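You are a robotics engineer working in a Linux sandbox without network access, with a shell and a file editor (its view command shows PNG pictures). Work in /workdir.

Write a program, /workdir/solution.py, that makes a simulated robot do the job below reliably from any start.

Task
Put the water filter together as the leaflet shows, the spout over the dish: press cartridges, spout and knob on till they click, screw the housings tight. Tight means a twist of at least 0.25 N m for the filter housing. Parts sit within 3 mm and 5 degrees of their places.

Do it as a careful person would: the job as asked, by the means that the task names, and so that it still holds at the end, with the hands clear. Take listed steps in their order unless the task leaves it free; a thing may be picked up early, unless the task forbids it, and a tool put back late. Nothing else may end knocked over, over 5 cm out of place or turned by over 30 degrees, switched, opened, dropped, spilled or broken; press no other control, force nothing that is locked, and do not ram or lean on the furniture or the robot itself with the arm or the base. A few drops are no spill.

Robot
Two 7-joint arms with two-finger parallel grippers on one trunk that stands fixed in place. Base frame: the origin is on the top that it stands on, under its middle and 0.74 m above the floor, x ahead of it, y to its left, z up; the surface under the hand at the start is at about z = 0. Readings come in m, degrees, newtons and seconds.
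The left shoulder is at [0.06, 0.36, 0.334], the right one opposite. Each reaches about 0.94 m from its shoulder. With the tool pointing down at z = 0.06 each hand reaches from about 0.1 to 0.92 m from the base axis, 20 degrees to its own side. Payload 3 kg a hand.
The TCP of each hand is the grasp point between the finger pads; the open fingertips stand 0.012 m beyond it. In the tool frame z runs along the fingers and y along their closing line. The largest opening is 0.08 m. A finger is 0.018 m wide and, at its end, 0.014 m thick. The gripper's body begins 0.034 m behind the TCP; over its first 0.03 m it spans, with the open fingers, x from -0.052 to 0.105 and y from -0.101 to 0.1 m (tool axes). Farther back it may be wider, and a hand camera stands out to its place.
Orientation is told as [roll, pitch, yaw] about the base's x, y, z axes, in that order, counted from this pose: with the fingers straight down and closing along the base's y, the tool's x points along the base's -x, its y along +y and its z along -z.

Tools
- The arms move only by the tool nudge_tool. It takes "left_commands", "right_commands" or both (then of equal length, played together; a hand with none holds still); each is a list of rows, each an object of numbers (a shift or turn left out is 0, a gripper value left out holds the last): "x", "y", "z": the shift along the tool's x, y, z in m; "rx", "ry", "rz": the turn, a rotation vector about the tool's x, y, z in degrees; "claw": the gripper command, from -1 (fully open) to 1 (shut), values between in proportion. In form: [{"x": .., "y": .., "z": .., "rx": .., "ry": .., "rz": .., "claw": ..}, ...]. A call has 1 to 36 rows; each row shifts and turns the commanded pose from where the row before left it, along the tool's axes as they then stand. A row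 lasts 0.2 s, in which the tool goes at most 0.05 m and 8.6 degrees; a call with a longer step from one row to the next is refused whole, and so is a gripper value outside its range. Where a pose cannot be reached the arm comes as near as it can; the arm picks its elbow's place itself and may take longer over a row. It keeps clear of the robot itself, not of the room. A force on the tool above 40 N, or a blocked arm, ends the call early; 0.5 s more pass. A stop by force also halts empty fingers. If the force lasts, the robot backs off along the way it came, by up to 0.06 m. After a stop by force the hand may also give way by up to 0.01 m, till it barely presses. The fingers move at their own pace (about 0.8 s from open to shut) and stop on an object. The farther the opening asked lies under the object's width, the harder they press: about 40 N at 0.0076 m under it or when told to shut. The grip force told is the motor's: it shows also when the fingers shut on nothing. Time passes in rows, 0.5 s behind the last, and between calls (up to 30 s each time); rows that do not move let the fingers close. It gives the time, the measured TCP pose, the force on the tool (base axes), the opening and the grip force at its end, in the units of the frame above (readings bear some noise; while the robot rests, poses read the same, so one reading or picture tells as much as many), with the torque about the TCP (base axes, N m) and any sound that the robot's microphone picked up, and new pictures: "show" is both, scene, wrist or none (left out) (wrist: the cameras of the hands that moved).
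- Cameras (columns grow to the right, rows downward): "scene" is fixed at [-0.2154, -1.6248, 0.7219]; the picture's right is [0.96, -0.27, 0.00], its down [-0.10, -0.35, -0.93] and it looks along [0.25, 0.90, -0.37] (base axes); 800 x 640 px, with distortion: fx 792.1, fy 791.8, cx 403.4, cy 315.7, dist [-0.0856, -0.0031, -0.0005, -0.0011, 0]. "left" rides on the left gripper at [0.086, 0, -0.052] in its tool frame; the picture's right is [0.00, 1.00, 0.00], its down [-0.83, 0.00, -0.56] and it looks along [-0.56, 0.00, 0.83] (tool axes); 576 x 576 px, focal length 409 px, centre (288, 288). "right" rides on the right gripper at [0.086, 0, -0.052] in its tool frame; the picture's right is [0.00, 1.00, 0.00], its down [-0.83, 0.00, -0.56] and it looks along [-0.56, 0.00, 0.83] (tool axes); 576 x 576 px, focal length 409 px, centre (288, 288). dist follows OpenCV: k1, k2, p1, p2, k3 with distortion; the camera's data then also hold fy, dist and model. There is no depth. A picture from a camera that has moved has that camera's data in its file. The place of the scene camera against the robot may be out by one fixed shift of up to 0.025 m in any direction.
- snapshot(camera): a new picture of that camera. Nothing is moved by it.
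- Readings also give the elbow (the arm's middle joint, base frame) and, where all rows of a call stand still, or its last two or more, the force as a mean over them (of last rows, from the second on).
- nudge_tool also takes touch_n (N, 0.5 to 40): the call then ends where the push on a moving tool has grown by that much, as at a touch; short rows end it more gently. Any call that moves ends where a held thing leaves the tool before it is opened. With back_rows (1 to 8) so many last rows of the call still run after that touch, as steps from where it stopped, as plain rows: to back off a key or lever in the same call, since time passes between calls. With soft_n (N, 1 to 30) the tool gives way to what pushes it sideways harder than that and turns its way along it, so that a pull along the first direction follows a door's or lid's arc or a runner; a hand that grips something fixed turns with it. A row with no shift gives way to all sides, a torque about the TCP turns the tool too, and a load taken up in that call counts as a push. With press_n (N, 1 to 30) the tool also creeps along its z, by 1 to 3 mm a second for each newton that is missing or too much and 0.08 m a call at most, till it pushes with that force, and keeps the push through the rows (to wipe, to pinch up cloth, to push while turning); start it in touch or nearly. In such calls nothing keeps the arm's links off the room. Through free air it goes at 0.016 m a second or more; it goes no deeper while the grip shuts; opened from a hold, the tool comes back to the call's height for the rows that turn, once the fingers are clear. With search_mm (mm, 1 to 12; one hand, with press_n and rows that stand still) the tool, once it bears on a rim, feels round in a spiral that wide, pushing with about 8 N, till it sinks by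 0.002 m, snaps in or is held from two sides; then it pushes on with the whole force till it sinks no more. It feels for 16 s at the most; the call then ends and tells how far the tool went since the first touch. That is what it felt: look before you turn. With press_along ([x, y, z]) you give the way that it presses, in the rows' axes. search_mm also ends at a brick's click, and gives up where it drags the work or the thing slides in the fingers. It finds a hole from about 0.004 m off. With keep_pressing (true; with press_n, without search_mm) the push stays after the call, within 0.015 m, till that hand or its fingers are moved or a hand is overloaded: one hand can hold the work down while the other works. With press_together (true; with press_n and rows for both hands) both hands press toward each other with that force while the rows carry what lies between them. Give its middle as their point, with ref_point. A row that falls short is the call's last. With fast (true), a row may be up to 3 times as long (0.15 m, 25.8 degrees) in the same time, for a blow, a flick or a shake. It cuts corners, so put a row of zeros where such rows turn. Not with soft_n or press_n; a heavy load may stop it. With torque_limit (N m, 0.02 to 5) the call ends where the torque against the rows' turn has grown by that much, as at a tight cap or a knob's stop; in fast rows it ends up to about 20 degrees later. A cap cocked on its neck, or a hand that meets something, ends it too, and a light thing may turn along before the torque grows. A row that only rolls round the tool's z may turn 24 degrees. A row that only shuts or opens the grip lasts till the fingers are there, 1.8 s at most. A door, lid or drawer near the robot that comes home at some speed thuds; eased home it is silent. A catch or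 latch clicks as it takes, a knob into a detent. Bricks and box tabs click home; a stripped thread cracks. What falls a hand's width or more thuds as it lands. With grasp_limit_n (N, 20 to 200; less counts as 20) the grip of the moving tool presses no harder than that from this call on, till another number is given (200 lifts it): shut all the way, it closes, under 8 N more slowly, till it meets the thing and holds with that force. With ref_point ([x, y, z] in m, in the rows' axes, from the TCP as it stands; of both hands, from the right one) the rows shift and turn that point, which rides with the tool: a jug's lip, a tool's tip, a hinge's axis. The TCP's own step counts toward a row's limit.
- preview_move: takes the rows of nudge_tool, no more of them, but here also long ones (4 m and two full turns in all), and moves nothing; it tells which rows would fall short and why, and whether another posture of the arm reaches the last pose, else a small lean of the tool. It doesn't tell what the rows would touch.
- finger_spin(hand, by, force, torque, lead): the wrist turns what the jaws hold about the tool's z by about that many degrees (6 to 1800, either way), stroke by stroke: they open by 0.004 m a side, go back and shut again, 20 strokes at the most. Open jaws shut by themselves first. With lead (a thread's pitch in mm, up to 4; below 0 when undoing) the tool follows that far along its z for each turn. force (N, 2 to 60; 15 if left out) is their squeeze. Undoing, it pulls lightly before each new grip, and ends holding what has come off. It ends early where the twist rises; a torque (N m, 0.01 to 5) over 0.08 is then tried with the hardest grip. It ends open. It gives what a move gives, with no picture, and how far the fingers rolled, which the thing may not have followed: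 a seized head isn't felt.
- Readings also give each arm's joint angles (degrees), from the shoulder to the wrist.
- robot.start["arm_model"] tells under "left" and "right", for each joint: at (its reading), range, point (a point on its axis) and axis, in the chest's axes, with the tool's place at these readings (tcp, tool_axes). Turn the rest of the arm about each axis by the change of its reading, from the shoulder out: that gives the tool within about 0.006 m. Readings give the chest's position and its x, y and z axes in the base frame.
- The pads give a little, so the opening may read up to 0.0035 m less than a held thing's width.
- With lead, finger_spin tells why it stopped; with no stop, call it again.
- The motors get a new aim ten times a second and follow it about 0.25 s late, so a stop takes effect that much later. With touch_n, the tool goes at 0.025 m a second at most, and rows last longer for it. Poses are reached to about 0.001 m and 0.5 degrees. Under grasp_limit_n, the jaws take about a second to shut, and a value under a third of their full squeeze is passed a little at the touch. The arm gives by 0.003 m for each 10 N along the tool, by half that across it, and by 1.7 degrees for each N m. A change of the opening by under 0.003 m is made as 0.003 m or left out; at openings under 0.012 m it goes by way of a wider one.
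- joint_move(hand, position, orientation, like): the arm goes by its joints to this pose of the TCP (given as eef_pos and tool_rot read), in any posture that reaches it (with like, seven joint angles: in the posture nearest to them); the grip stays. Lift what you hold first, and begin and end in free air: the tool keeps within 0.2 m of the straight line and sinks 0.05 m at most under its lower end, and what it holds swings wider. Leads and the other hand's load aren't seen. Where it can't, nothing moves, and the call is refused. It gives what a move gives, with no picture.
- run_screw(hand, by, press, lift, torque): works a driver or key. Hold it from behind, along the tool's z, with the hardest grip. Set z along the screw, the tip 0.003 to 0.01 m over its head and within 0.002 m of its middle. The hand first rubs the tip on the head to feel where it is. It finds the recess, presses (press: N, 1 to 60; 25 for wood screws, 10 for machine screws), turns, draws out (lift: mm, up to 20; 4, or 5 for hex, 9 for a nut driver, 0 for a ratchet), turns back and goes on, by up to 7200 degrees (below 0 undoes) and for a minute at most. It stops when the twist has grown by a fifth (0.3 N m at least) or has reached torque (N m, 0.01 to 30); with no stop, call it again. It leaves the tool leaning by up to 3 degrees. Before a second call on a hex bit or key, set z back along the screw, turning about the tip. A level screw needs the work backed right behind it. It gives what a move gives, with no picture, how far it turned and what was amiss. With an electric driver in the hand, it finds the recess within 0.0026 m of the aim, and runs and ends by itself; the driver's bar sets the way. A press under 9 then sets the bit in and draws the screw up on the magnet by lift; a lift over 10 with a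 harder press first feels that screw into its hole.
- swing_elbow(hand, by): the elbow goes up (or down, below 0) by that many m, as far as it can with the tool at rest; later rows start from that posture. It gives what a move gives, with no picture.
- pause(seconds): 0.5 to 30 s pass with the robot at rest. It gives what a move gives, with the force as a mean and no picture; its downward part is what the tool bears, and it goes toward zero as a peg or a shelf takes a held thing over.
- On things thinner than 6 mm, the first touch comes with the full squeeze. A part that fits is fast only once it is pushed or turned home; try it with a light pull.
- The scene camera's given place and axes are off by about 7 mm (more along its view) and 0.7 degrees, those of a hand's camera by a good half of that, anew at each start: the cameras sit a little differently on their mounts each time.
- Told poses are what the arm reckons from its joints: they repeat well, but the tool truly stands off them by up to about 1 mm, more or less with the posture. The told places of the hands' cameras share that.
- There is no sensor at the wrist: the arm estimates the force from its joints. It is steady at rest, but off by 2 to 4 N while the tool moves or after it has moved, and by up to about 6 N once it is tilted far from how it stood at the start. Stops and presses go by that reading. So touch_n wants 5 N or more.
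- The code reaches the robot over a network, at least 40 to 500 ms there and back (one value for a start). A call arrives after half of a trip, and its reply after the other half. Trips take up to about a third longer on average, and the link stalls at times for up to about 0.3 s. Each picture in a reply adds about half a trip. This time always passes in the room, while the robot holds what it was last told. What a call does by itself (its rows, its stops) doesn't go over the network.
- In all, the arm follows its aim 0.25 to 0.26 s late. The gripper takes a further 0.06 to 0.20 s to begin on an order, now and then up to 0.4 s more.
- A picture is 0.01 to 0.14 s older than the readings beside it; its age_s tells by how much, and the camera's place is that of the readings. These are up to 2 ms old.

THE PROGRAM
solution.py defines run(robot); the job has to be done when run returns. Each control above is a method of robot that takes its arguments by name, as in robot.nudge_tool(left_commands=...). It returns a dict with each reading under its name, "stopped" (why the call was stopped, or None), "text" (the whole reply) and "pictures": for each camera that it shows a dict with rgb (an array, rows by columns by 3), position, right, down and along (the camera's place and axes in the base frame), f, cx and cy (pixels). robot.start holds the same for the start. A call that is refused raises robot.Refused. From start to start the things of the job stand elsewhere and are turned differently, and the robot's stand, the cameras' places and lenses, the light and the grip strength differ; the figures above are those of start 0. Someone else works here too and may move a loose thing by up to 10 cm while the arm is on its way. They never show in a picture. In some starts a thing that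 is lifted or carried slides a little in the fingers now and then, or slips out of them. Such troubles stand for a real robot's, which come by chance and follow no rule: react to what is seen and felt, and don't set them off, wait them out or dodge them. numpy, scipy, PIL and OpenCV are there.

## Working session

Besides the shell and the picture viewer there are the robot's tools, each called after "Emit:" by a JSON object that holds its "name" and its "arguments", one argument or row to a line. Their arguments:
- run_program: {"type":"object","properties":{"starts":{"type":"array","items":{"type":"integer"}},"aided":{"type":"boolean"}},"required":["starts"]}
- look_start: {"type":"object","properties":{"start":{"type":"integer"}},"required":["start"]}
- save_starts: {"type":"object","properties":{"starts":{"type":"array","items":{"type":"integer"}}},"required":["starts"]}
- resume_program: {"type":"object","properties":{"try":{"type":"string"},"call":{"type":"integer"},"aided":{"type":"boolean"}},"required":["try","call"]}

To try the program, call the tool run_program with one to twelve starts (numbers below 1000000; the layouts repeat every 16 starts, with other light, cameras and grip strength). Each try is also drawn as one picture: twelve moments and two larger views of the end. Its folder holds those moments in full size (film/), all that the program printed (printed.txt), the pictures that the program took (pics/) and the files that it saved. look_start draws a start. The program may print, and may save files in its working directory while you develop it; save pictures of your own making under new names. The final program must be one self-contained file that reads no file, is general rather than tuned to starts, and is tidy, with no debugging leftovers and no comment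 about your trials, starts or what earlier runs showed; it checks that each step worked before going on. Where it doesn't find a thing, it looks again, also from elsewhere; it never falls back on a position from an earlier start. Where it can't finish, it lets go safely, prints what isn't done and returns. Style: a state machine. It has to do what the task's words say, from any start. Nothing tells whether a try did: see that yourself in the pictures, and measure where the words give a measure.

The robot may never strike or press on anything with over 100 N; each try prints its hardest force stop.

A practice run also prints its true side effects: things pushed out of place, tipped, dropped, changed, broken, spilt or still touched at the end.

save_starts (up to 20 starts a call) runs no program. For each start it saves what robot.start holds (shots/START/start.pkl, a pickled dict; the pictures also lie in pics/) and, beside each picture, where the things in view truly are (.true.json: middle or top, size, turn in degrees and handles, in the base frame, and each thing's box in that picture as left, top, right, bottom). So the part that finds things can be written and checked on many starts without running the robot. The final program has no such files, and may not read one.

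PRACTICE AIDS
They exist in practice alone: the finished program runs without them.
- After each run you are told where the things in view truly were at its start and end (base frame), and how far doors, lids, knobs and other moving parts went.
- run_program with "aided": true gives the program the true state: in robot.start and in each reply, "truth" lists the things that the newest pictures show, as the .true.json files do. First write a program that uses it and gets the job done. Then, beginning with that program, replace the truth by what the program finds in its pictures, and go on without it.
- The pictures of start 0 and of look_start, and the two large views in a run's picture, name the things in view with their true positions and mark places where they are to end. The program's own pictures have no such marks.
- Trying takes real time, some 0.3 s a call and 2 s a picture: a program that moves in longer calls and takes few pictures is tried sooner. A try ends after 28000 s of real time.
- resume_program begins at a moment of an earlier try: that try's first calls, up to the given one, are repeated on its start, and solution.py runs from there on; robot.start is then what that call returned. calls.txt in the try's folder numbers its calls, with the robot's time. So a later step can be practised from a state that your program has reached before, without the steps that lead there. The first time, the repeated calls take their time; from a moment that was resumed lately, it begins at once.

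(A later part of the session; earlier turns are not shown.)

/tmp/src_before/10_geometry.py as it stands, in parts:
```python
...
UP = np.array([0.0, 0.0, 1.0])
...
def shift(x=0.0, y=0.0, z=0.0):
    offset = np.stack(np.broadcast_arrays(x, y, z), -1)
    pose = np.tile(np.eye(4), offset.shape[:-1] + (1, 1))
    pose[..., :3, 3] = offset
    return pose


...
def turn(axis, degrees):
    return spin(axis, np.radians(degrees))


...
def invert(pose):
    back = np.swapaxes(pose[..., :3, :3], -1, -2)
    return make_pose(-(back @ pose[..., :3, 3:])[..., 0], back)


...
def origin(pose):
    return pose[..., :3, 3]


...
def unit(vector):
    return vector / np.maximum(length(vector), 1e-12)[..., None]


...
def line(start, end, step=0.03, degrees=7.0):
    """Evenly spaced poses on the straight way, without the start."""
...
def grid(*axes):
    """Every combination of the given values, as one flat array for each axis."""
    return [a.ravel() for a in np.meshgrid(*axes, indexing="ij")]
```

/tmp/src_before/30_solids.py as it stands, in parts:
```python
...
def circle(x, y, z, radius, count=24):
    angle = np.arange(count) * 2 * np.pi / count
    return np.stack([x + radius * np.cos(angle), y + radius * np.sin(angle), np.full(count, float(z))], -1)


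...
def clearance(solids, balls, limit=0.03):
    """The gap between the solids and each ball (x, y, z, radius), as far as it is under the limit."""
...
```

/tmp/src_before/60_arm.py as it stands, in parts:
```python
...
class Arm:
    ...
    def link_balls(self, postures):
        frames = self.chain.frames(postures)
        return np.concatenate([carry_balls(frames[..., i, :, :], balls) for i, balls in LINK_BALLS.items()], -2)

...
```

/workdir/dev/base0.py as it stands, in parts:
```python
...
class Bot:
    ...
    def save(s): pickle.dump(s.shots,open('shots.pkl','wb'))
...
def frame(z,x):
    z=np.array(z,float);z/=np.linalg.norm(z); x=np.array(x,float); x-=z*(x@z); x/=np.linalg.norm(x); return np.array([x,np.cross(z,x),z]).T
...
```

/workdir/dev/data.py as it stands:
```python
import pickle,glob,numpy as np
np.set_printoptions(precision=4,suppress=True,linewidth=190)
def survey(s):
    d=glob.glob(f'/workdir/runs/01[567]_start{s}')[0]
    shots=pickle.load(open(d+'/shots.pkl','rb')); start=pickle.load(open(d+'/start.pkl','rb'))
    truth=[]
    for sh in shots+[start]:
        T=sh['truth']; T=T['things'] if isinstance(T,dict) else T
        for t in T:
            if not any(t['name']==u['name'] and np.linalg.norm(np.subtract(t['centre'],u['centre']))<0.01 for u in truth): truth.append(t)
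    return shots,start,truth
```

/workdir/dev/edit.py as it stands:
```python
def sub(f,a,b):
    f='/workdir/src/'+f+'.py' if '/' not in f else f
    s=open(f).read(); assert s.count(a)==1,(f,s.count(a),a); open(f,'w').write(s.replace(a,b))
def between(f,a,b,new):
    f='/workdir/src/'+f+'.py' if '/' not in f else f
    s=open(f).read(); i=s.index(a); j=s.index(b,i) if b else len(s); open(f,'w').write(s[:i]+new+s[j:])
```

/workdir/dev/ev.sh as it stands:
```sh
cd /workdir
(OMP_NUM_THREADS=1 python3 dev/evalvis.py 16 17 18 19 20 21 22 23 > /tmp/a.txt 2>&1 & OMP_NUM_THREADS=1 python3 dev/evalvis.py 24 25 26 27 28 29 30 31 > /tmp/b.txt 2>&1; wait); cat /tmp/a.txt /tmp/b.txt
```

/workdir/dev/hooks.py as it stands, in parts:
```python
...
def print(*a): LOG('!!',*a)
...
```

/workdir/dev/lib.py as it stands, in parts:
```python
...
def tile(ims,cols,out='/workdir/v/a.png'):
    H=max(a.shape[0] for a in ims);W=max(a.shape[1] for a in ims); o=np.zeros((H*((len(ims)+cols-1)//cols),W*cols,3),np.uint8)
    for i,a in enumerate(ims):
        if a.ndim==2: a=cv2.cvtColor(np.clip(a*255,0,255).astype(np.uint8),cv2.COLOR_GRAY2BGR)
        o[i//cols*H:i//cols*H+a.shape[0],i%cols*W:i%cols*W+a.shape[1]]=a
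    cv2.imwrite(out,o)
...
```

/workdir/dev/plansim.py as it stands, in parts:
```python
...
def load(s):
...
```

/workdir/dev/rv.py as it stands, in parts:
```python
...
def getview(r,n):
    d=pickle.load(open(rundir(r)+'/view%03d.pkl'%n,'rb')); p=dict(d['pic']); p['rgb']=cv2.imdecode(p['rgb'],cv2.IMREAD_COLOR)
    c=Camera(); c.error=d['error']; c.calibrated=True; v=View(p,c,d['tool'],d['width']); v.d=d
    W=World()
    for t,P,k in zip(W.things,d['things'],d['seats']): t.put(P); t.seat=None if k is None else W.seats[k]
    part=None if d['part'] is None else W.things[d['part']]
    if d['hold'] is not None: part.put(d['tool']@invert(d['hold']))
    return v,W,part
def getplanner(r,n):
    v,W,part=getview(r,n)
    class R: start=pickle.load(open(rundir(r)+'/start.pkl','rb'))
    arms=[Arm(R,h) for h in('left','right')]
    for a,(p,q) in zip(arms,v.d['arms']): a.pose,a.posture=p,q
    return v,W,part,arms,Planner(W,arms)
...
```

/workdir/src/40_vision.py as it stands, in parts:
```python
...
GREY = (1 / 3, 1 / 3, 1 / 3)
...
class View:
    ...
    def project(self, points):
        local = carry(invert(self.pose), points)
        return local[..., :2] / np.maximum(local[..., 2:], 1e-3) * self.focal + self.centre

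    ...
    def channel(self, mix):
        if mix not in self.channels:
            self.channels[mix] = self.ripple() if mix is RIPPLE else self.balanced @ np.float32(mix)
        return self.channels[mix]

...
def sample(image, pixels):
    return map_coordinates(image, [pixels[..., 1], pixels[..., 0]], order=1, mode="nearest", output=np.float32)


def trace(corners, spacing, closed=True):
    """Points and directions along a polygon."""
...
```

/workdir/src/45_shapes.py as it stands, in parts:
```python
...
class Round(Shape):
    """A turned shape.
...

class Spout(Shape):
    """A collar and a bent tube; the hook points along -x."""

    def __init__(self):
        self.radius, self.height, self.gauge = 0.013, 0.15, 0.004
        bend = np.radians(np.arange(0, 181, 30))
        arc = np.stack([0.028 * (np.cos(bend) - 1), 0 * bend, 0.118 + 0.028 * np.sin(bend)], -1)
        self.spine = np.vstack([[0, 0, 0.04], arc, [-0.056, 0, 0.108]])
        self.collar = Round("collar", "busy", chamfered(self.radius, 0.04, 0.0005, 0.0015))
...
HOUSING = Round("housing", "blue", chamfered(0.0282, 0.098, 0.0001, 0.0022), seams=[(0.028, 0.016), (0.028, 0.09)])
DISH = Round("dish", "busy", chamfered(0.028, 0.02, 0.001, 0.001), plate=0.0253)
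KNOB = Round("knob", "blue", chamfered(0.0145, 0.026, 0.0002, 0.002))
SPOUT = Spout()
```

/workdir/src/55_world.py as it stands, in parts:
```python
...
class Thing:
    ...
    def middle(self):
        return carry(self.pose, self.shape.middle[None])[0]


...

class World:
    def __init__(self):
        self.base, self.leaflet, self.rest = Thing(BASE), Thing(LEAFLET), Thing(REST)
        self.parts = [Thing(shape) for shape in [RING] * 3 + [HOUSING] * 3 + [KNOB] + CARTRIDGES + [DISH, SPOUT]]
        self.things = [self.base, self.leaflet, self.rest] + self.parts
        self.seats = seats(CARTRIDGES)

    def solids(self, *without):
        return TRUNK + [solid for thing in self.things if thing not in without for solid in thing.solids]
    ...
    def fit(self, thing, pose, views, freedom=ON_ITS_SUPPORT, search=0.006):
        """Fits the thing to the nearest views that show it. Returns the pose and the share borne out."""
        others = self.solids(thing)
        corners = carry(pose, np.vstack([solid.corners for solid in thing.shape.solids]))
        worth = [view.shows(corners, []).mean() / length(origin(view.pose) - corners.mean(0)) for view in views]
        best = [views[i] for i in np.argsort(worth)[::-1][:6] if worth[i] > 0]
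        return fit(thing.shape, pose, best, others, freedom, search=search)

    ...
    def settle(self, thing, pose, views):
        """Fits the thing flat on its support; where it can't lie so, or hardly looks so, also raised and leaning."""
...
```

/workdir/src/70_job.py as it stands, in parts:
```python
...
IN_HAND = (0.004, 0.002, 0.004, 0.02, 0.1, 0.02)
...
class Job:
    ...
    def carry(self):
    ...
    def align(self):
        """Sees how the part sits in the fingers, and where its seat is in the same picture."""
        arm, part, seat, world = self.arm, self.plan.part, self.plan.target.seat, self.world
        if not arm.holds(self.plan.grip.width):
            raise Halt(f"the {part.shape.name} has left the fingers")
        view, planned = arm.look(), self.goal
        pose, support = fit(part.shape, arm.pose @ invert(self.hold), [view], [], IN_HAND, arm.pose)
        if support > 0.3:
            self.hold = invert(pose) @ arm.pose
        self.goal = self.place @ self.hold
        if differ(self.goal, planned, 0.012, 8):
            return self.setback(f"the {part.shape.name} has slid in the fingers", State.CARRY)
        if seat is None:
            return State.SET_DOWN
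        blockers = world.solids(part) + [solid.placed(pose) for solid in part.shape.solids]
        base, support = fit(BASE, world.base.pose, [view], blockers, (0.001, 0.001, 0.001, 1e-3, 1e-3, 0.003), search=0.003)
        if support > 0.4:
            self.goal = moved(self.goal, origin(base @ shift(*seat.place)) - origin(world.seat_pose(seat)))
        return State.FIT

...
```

View /workdir/v/a.png

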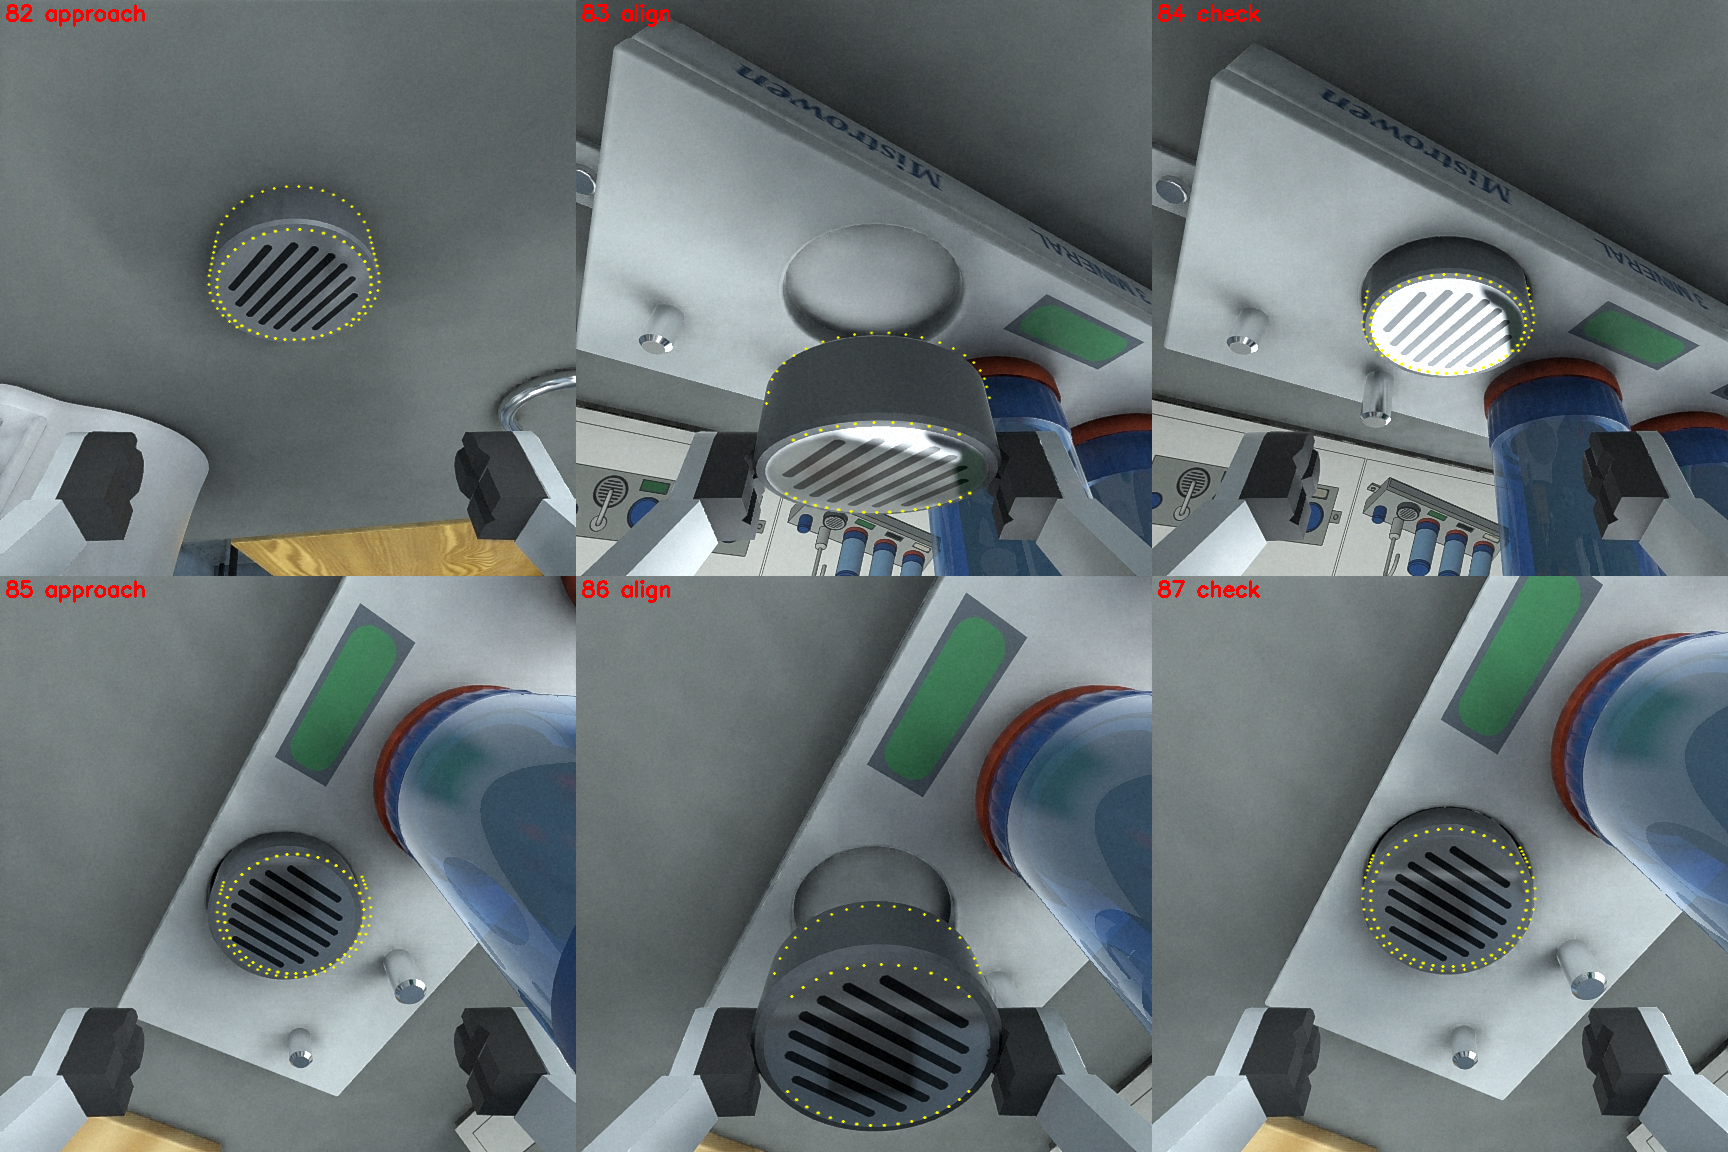

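```bash
cd /workdir; cat > /tmp/t.py <<'P'
import sys; sys.path.insert(0,'/workdir/dev')
from rv import *
ims=[]
for r,n in (('023_start2',87),('023_start2',85),('023_start2',82),('023_start9',84),('023_start9',82),('023_start2',84)):
    v,W,part=getview(r,n); t=[t for t in v.d['truth'] if 'dish' in t['name']][0]
    if not ims: print(t)
    c=np.array(t['centre']); yaw=t.get('turn',t.get('yaw',0))
    g=np.arange(-0.032,0.032,0.000125); X,Y=np.meshgrid(g,g); P=np.stack([X,Y,0*X],-1).reshape(-1,3)
    yaw=[t[k] for k in t if 'yaw' in k or 'turn' in k][0]
    im=np.stack([sample(v.rgb[...,k].astype(np.float32),v.project(carry(shift(c[0],c[1],c[2]+0.01)@turn(2,yaw),P))).reshape(len(g),-1) for k in (2,1,0)],-1)
    im=np.clip(im*1.6,0,255).astype(np.uint8)
    for k in range(-30,31,5):
        q=int(256+k*8); cv2.line(im,(q,0),(q,8 if k else 20),(0,0,255),1); cv2.line(im,(0,q),(8 if k else 20,q),(0,0,255),1)
    ims.append(im)
    if len(ims)==1: G=im[...,1].astype(float); np.save('/tmp/plate.npy',G)
tile(ims,3)
P
python3 /tmp/t.py
```

```text
{'name': 'drip dish', 'centre': [0.39, -0.073, 0.032], 'size': [0.056, 0.056, 0.02], 'yaw': 175.0, 'tilt': 0, 'foot_top_z': [0.022, 0.042]}
```

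View /workdir/v/a.png

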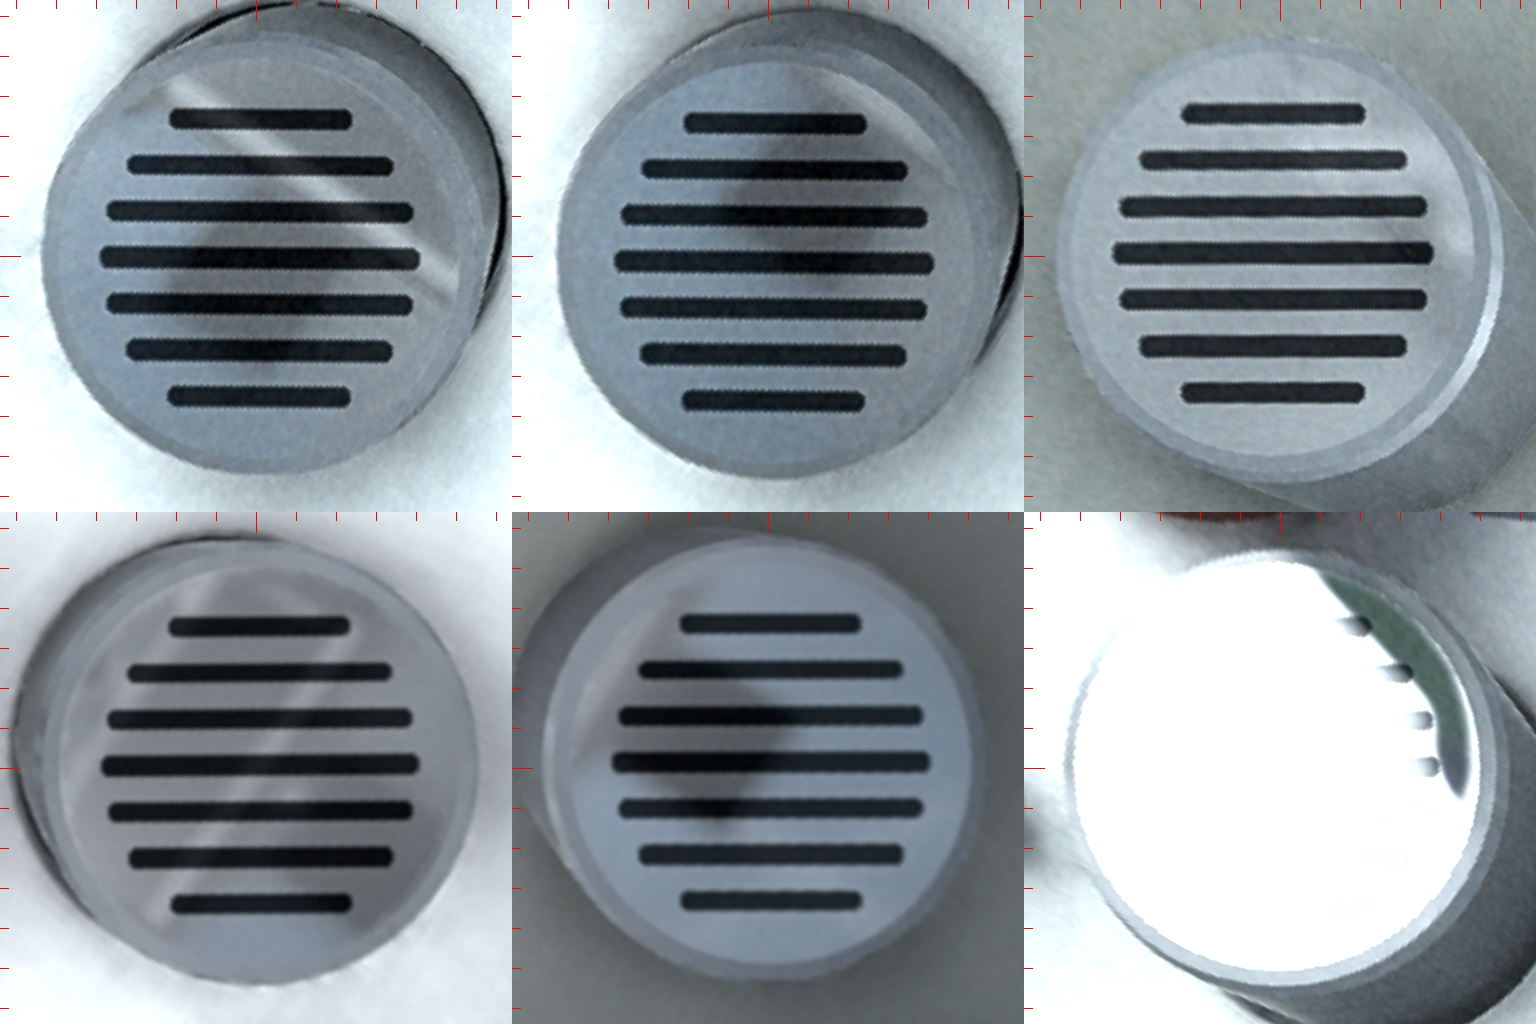

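```bash
cd /workdir; cat src/10_geometry.py | grep -n "^def \|^[A-Z_]* =" | cut -c1-110; cat > /tmp/e.py <<'P'
import sys; sys.path.insert(0,'/workdir/dev')
from edit import *
sub('45_shapes','''class Spout(Shape):''','''class Grille(Round):
    """The dish with its slots, which run along x."""

    def __init__(self, dish):
        super().__init__(dish.name, dish.cue, dish.profile, plate=dish.plate)
        end = circle(0, 0, self.height, 0.00125, 12)[np.arange(-3, 4)]
        self.slots = [np.vstack([end + (half, 0, 0), (end + (half, 0, 0)) * [-1, -1, 1]]) + (0, 0.0058 * row, 0)
                      for row, half in enumerate((0.0101, 0.0153, 0.0179, 0.0187, 0.0179, 0.0153, 0.0101), -3)]
        self.marks = [trace(slot, 0.003) for slot in self.slots]

    def creases(self, eye):
        return super().creases(eye) + self.marks


class Spout(Shape):''')
sub('45_shapes','''KNOB = Round(''','''GRILLE = Grille(DISH)
KNOB = Round(''')
sub('45_shapes','plate=0.0253','plate=0.025')
sub('55_world','''class World:''','''def match_grille(view, pose, pixel=0.0005):
    """How well the slots of a dish near this pose show in the picture, and their shift and turn in its frame."""
    if unit(carry(invert(pose), origin(view.pose)[None])[0] - DISH.height * UP)[2] < 0.35:
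        return 0.0, None, None
    steps = pixel * np.arange(-76, 77)
    y, x, z = grid(steps, steps, [DISH.height])
    face = np.log(sample(view.channel(GREY), view.project(carry(pose, np.stack([x, y, z], -1)))) + 10).reshape(len(steps), -1)
    face = cv2.GaussianBlur(face, (0, 0), 5) - face
    found = []
    for heading in range(0, 180, 4):
        pattern = np.zeros((83, 83), np.float32)
        cv2.fillPoly(pattern, [np.round(16 * (carry(turn(2, heading), slot)[:, :2] / pixel + 41)).astype(np.int32)
                               for slot in GRILLE.slots], 1, shift=4)
        pattern = cv2.GaussianBlur(pattern, (0, 0), 1) - cv2.GaussianBlur(pattern, (0, 0), 5)
        _, score, _, (column, row) = cv2.minMaxLoc(cv2.matchTemplate(face, pattern, cv2.TM_CCOEFF_NORMED))
        found.append((score, shift(steps[column + 41], steps[row + 41]), turn(2, heading)))
    return max(found, key=lambda entry: entry[0])


def locate(shape, pose, views, solids, freedom, frame=None, search=0.006):
    """Like fit, but a dish is fitted by its slots where they show."""
    for view in views[:3] if shape is DISH else ():
        score, offset, heading = match_grille(view, pose)
        if score > 0.5:
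            pose, support = fit(GRILLE, pose @ offset @ heading, views, solids, freedom, frame, 0.0015)
            return pose @ invert(heading), support
    return fit(shape, pose, views, solids, freedom, frame, search)


class World:''')
sub('55_world','return fit(thing.shape, pose, best, others, freedom, search=search)','return locate(thing.shape, pose, best, others, freedom, search=search)')
sub('70_job','pose, support = fit(part.shape, arm.pose','pose, support = locate(part.shape, arm.pose')
P
python3 /tmp/e.py; cat > dev/dishfit.py <<'P'
import sys; sys.path.insert(0,'/workdir/dev')
from rv import *
import time
for d in sorted(sum((glob.glob(f'/workdir/runs/{r}*') for r in sys.argv[1:]),[])):
  r=d.split('/')[-1]
  for f in sorted(glob.glob(d+'/view*.pkl')):
    n=int(f[-7:-4]); D=pickle.load(open(f,'rb'))
    if D['part']!=13 or D['state'] not in('approach','align','check') or D['things'][13] is None: continue
    v,W,part=getview(r,n); t=[t for t in D['truth'] if 'dish' in t['name']][0]; t0=time.time()
    sc=match_grille(v,part.pose)[0]
    if D['state']=='align': P,s=locate(DISH,part.pose,[v],[],IN_HAND,v.tool)
    else: P,s=W.settle(part,part.pose,[v])
    print(r,n,D['state'][:5],'score %.2f sup %.2f'%(sc,s),'err',((np.array(t['centre'])-carry(P,DISH.middle[None])[0])*1000).round(1),'tilt %.1f/%d'%(np.degrees(np.arccos(min(1,P[2,2]))),t['tilt']),'%.2fs'%(time.time()-t0))
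P
python3 dev/dishfit.py 022 023
```

```text
4:UP = np.array([0.0, 0.0, 1.0])
5:TOOL_DOWN = np.diag([-1.0, 1.0, -1.0, 1.0])
8:def shift(x=0.0, y=0.0, z=0.0):
15:def spin(axis, angle):
26:def turn(axis, degrees):
30:def make_pose(place, rotation):
36:def small_motion(six):
41:def invert(pose):
46:def carry(pose, points):
50:def moved(pose, offset):
54:def origin(pose):
58:def length(vector):
62:def unit(vector):
66:def wrap(angle):
70:def turn_between(start, end):
76:def differ(first, second, distance, degrees):
80:def line(start, end, step=0.03, degrees=7.0):
89:def polyline(corners, step=0.03, degrees=7.0):
93:def grid(*axes):
022_start1 94 appro score 0.89 sup 0.84 err [-0.2  0.2 -0. ] tilt 0.0/0 0.12s
022_start1 95 align score 0.00 sup 0.73 err [ 0.4  0.1 -0.2] tilt 1.2/0 0.02s
022_start1 96 check score 0.95 sup 0.95 err [-1.2  0.1 -0.7] tilt 0.2/0 0.25s
022_start4 86 appro score 0.93 sup 0.85 err [ 1.1  0.5 -0. ] tilt 0.0/0 0.12s
022_start4 87 align score 0.00 sup 0.94 err [ 0.  -0.1 -1.1] tilt 0.6/0 0.02s
022_start4 88 check score 0.94 sup 0.88 err [ 1. -1. -0.] tilt 0.0/0 0.25s
023_start1 73 appro score 0.90 sup 0.89 err [-0.1  0.1 -0. ] tilt 0.0/0 0.12s
023_start1 74 align score 0.00 sup 0.86 err [-0.5  0.3 -0.8] tilt 0.8/0 0.02s
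023_start1 75 check score 0.94 sup 0.94 err [ 0.1  0.5 -0.6] tilt 0.2/0 0.26s
023_start2 82 appro score 0.92 sup 0.87 err [ 0.4  0.8 -0. ] tilt 0.0/0 0.12s
023_start2 83 align score 0.77 sup 0.94 err [-0.5  0.4 -1. ] tilt 0.5/1 0.12s
023_start2 84 check score 0.67 sup 0.93 err [-0.4 -0.2  0. ] tilt 0.0/0 0.25s
023_start2 85 appro score 0.90 sup 0.82 err [ 1.   0.3 -0.5] tilt 0.7/0 0.26s
023_start2 86 align score 0.83 sup 0.88 err [ 0.3  1.2 -0.3] tilt 0.8/1 0.12s
023_start2 87 check score 0.91 sup 0.78 err [ 0.6 -0.1 -0.4] tilt 0.5/0 0.26s
023_start4 95 appro score 0.93 sup 0.85 err [ 0.9  0.7 -0. ] tilt 0.0/0 0.12s
023_start4 96 align score 0.00 sup 0.80 err [ 0.7 -0.  -1.3] tilt 0.3/0 0.02s
023_start4 97 check score 0.93 sup 0.88 err [-0.  -0.7 -0.6] tilt 0.3/0 0.26s
023_start9 77 appro score 0.90 sup 0.72 err [ 0.1 -0.2  0. ] tilt 0.0/0 0.12s
023_start9 78 align score 0.91 sup 0.87 err [-0.3  0.5 -0.3] tilt 0.4/0 0.12s
023_start9 80 align score 0.72 sup 0.87 err [0.3 0.6 0.1] tilt 0.2/1 0.12s
023_start9 81 check score 0.89 sup 0.85 err [ 0.7 -0.3  0. ] tilt 0.0/0 0.12s
023_start9 82 appro score 0.90 sup 0.83 err [0.6 0.5 0. ] tilt 0.0/0 0.12s
023_start9 83 align score 0.85 sup 0.85 err [0.4 1.2 0.3] tilt 0.4/0 0.12s
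023_start9 84 check score 0.88 sup 0.81 err [0.4 0.4 0.1] tilt 0.4/0 0.25s
```

```bash
cd /workdir; bash dev/ev.sh 2>&1 | sed 's/le .*|di/di/' | tr '\n' ' '; python3 dev/rv.py 023_start9 27 28 35 36 86 87
```

```text
16 10s di 1.9 77 e1.3|sp 1.5 62 17 8s di 0.4 77 e2.7|sp 2.1 49 18 10s di 1.6 68 e4.2|sp 1.0 42 19 10s di 0.5 75 e2.7|sp 2.0 48 20 10s di 0.4 78 e3.3|sp 0.4 53 21 9s di 1.5 70 e4.4|sp 3.1 46 22 9s di 0.5 79 e4.7|sp 1.7 66 23 9s di 0.9 73 e1.9|sp 3.1 45 24 8s di 1.2 73 e2.4|sp 0.5 47 25 8s di 0.1 78 e3.5|sp 2.0/-2 60 26 12s di 0.3 67 e5.6|sp 0.6 41 27 8s di 0.4 79 e3.7|sp 1.5 48 28 9s di 0.6 77 e3.4|sp 1.1 69 29 9s di 1.1 75 e4.3|sp 2.0/-4 46 30 9s di 1.1 76 e1.2|sp 1.4 42 31 8s di 0.8 76 e2.1|sp 0.4 63 
```

View /workdir/v/a.png

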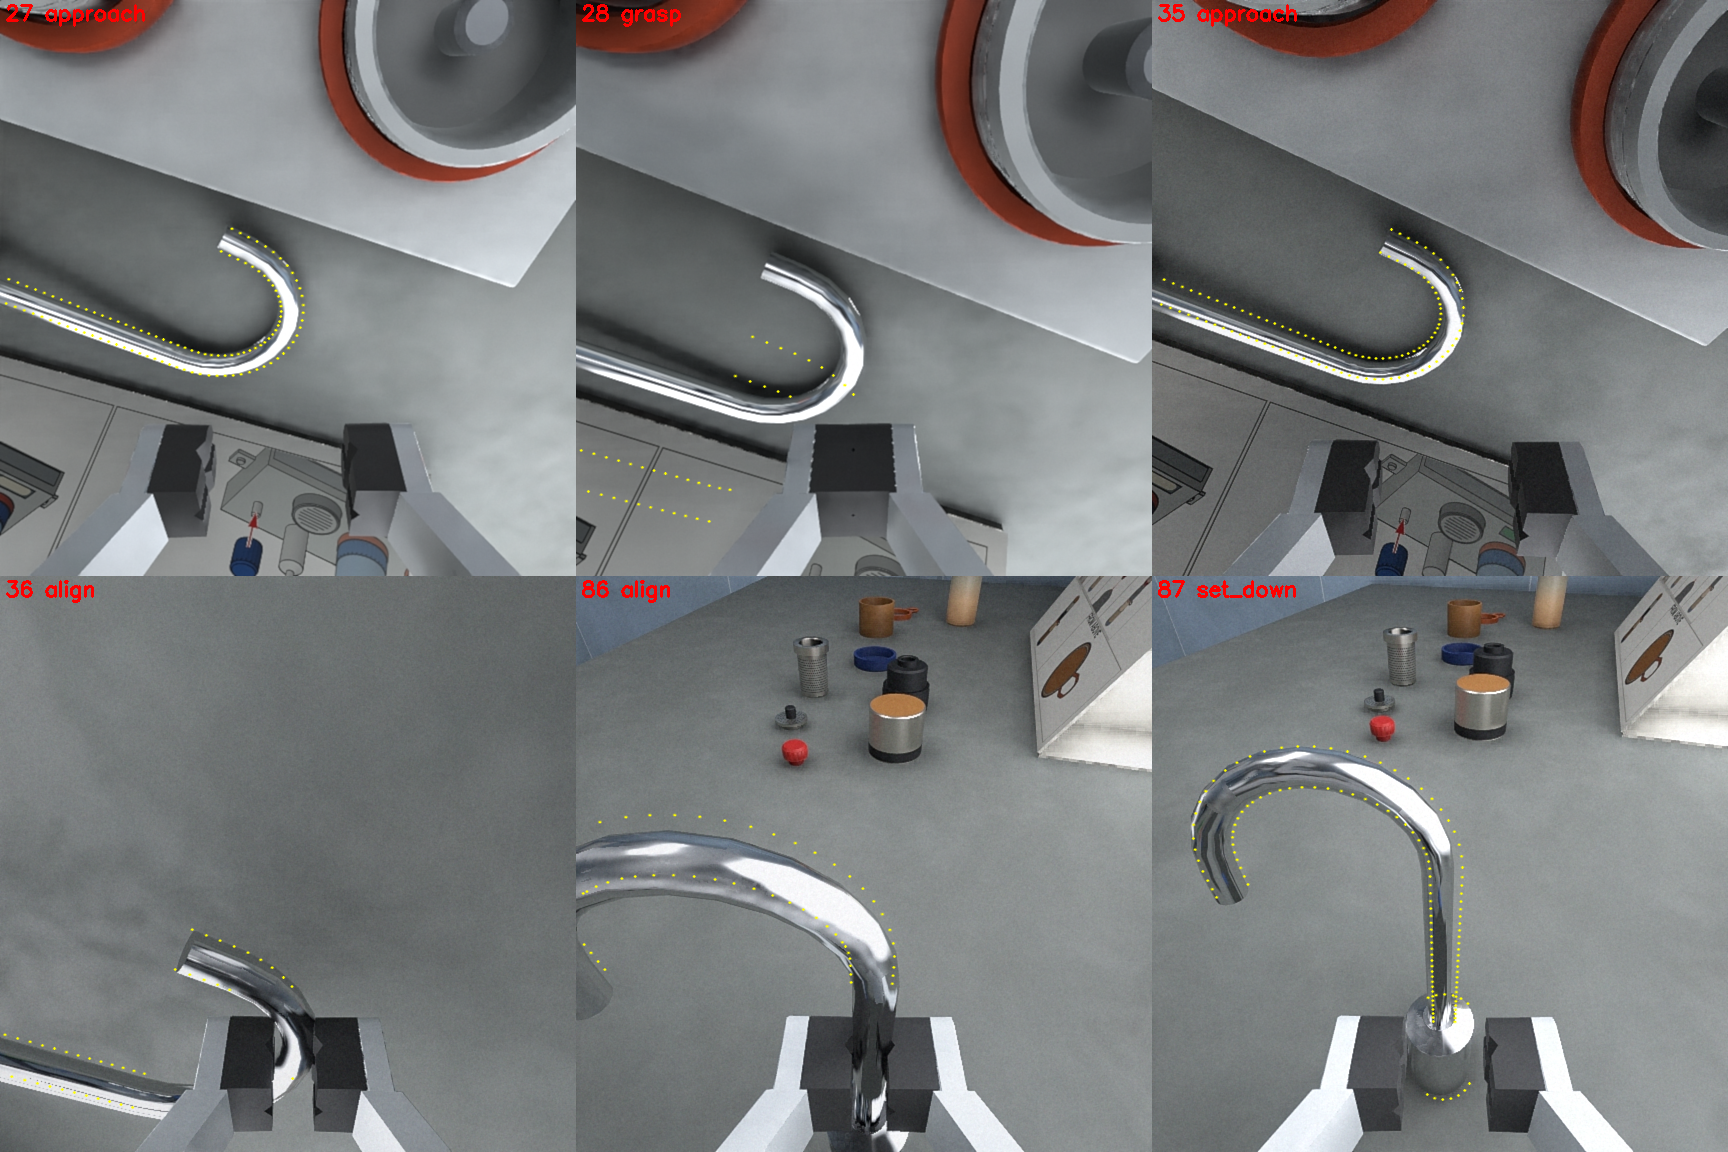

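```bash
cd /workdir; cat > /tmp/t.py <<'P'
import sys; sys.path.insert(0,'/workdir/dev')
from rv import *
for n in (86,87):
    v,W,part,arms,P=getplanner('023_start9',n); a=arms[0]
    print(origin(a.pose).round(3),a.pose[:3,2].round(2),np.degrees(a.posture).round())
    B=a.link_balls(a.posture); print(B.round(3).tolist())
    for t in W.things:
        g=clearance(t.solids,B,0.05)
        if g.min()<0.05: print(t.shape.name,t.middle.round(3),g.round(3))
P
python3 /tmp/t.py; python3 dev/rv.py 023_start1 78 79 81 023_start9:91 023_start9:92 023_start2:35
```

```text
[0.493 0.381 0.125] [-0.25  0.95 -0.18] [ -42.   35.   21. -122.   46.   93.   26.]
[[0.153, 0.278, 0.511, 0.065], [0.285, 0.27, 0.56, 0.065], [0.243, 0.176, 0.538, 0.065], [0.37, 0.185, 0.501, 0.065], [0.399, 0.185, 0.444, 0.065], [0.473, 0.201, 0.404, 0.05], [0.535, 0.211, 0.346, 0.04], [0.563, 0.209, 0.27, 0.055], [0.504, 0.187, 0.24, 0.058], [0.53, 0.175, 0.197, 0.055]]
[0.501 0.352 0.096] [-0.28  0.95 -0.13] [ -42.   43.   19. -114.   42.   89.   26.]
[[0.17, 0.262, 0.492, 0.065], [0.307, 0.247, 0.524, 0.065], [0.259, 0.156, 0.5, 0.065], [0.386, 0.157, 0.464, 0.065], [0.415, 0.156, 0.407, 0.065], [0.49, 0.171, 0.366, 0.05], [0.551, 0.18, 0.308, 0.04], [0.579, 0.176, 0.232, 0.055], [0.52, 0.155, 0.202, 0.058], [0.545, 0.146, 0.159, 0.055]]
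leaflet [ 0.671 -0.059  0.133] [0.05 0.05 0.05 0.05 0.05 0.05 0.05 0.05 0.05 0.05]
housing [0.419 0.07  0.087] [0.05  0.05  0.05  0.05  0.05  0.05  0.05  0.05  0.045 0.05 ]
```

View /workdir/v/a.png

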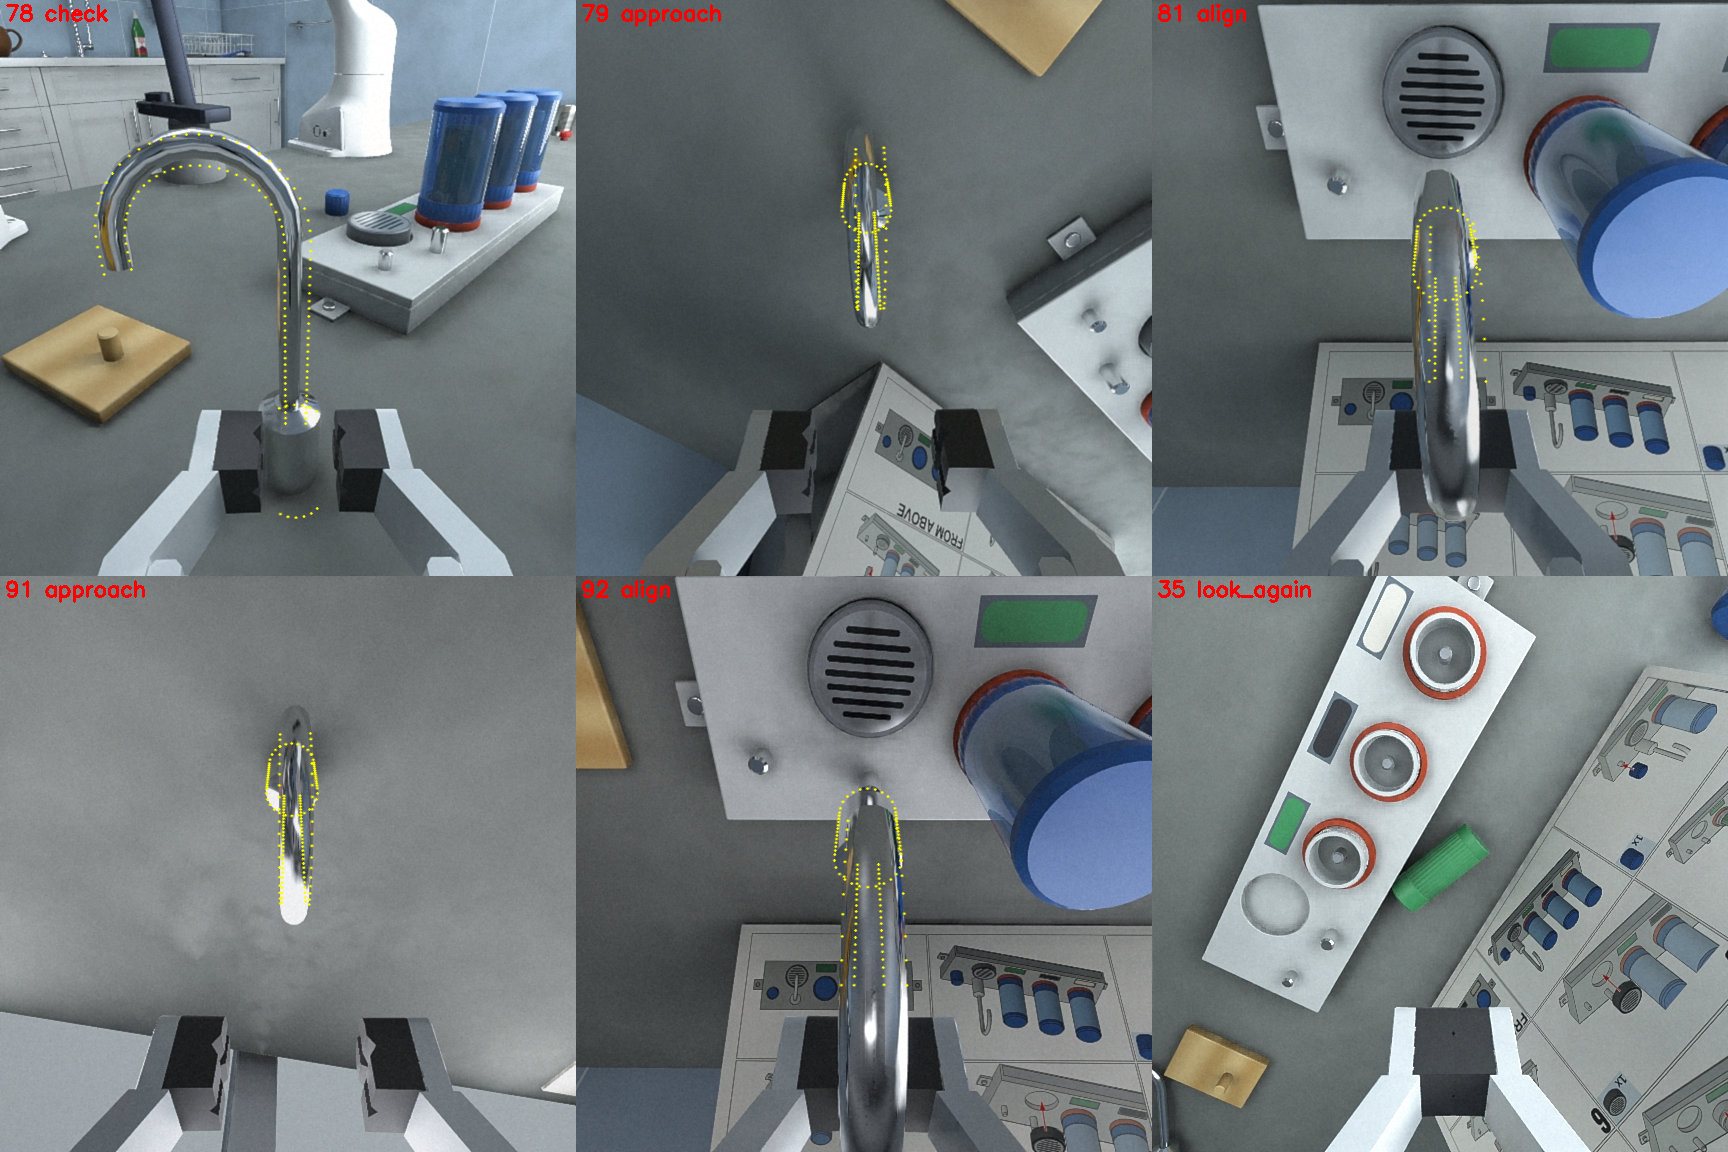

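```bash
cd /workdir; ls runs/023_start9 | grep -v view; ls runs/023_start9/film; grep -n -i "block" runs/023_start9/calls.txt | cut -c1-200; cat > /tmp/t.py <<'P'
import sys; sys.path.insert(0,'/workdir/dev')
from lib import *
import pickle
ims=[]
for s in (1,2):
    f=sorted(glob.glob('/workdir/shots/*/start.pkl'))[s]; st=pickle.load(open(f,'rb'))
    class R: start=st
    p=st['pictures']['scene']; im=np.asarray(p['rgb'],np.uint8)[...,::-1].copy(); k=3; im=cv2.resize(im,None,fx=k,fy=k,interpolation=cv2.INTER_CUBIC)
    A=np.array([p['right'],p['down'],p['along']]); Q=[]
    for h in('left','right'):
        a=Arm(R,h); B=np.vstack([a.link_balls(a.posture)])
        L=(B[:,:3]-p['position'])@A.T; u=L[:,:2]/L[:,2:]; u=u*(1+p['dist'][0]*(u**2).sum(1,keepdims=True)); q=(u*p['f']+[p['cx'],p['cy']])*k; Q.append(q)
        for i,(c,b,l) in enumerate(zip(q,B,L)): cv2.circle(im,tuple(c.astype(int)),int(b[3]/l[2]*p['f']*k),(0,0,255) if i in(5,6,7) else (0,255,255),1,cv2.LINE_AA)
        print(h,B[7].round(2),B[8].round(2))
    Q=np.vstack(Q); x0,y0=np.maximum(Q.min(0)-110,0).astype(int); x1,y1=(Q.max(0)+130).astype(int); ims.append(im[y0:y1,x0:x1])
tile(ims,2)
P
python3 /tmp/t.py
```

```text
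calls.txt
film
film.png
log.txt
pics
printed.txt
solution.py
start.pkl
00_0s.png
01_41s.png
02_68s.png
03_121s.png
04_173s.png
05_248s.png
06_312s.png
07_437s.png
08_662s.png
09_925s.png
10_1076s.png
11_1253s.png
left [0.37 0.38 0.56 0.06] [0.36 0.31 0.56 0.06]
right [ 0.43 -0.08  0.57  0.06] [ 0.47 -0.14  0.57  0.06]
left [0.38 0.46 0.55 0.06] [0.38 0.39 0.55 0.06]
right [0.41 0.   0.54 0.06] [ 0.46 -0.05  0.54  0.06]
```

View /workdir/v/a.png

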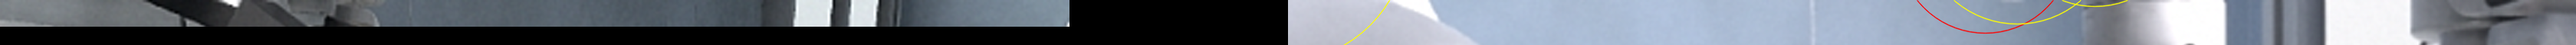

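```bash
cd /workdir; python3 -c "
import cv2,numpy as np
a=[cv2.imread('runs/023_start9/film/'+f) for f in ('09_925s.png','10_1076s.png')]; print(a[0].shape); cv2.imwrite('v/a.png',np.hstack(a))"; sed -n '495,500p' runs/023_start9/calls.txt | cut -c1-150
```

```text
(400, 640, 3)
495 1144.3 s nudge_tool
496 1146.1 s nudge_tool
497 1146.2 s preview_move
498 1150.6 s nudge_tool
499 1150.7 s snapshot
500 1150.8 s preview_move
```

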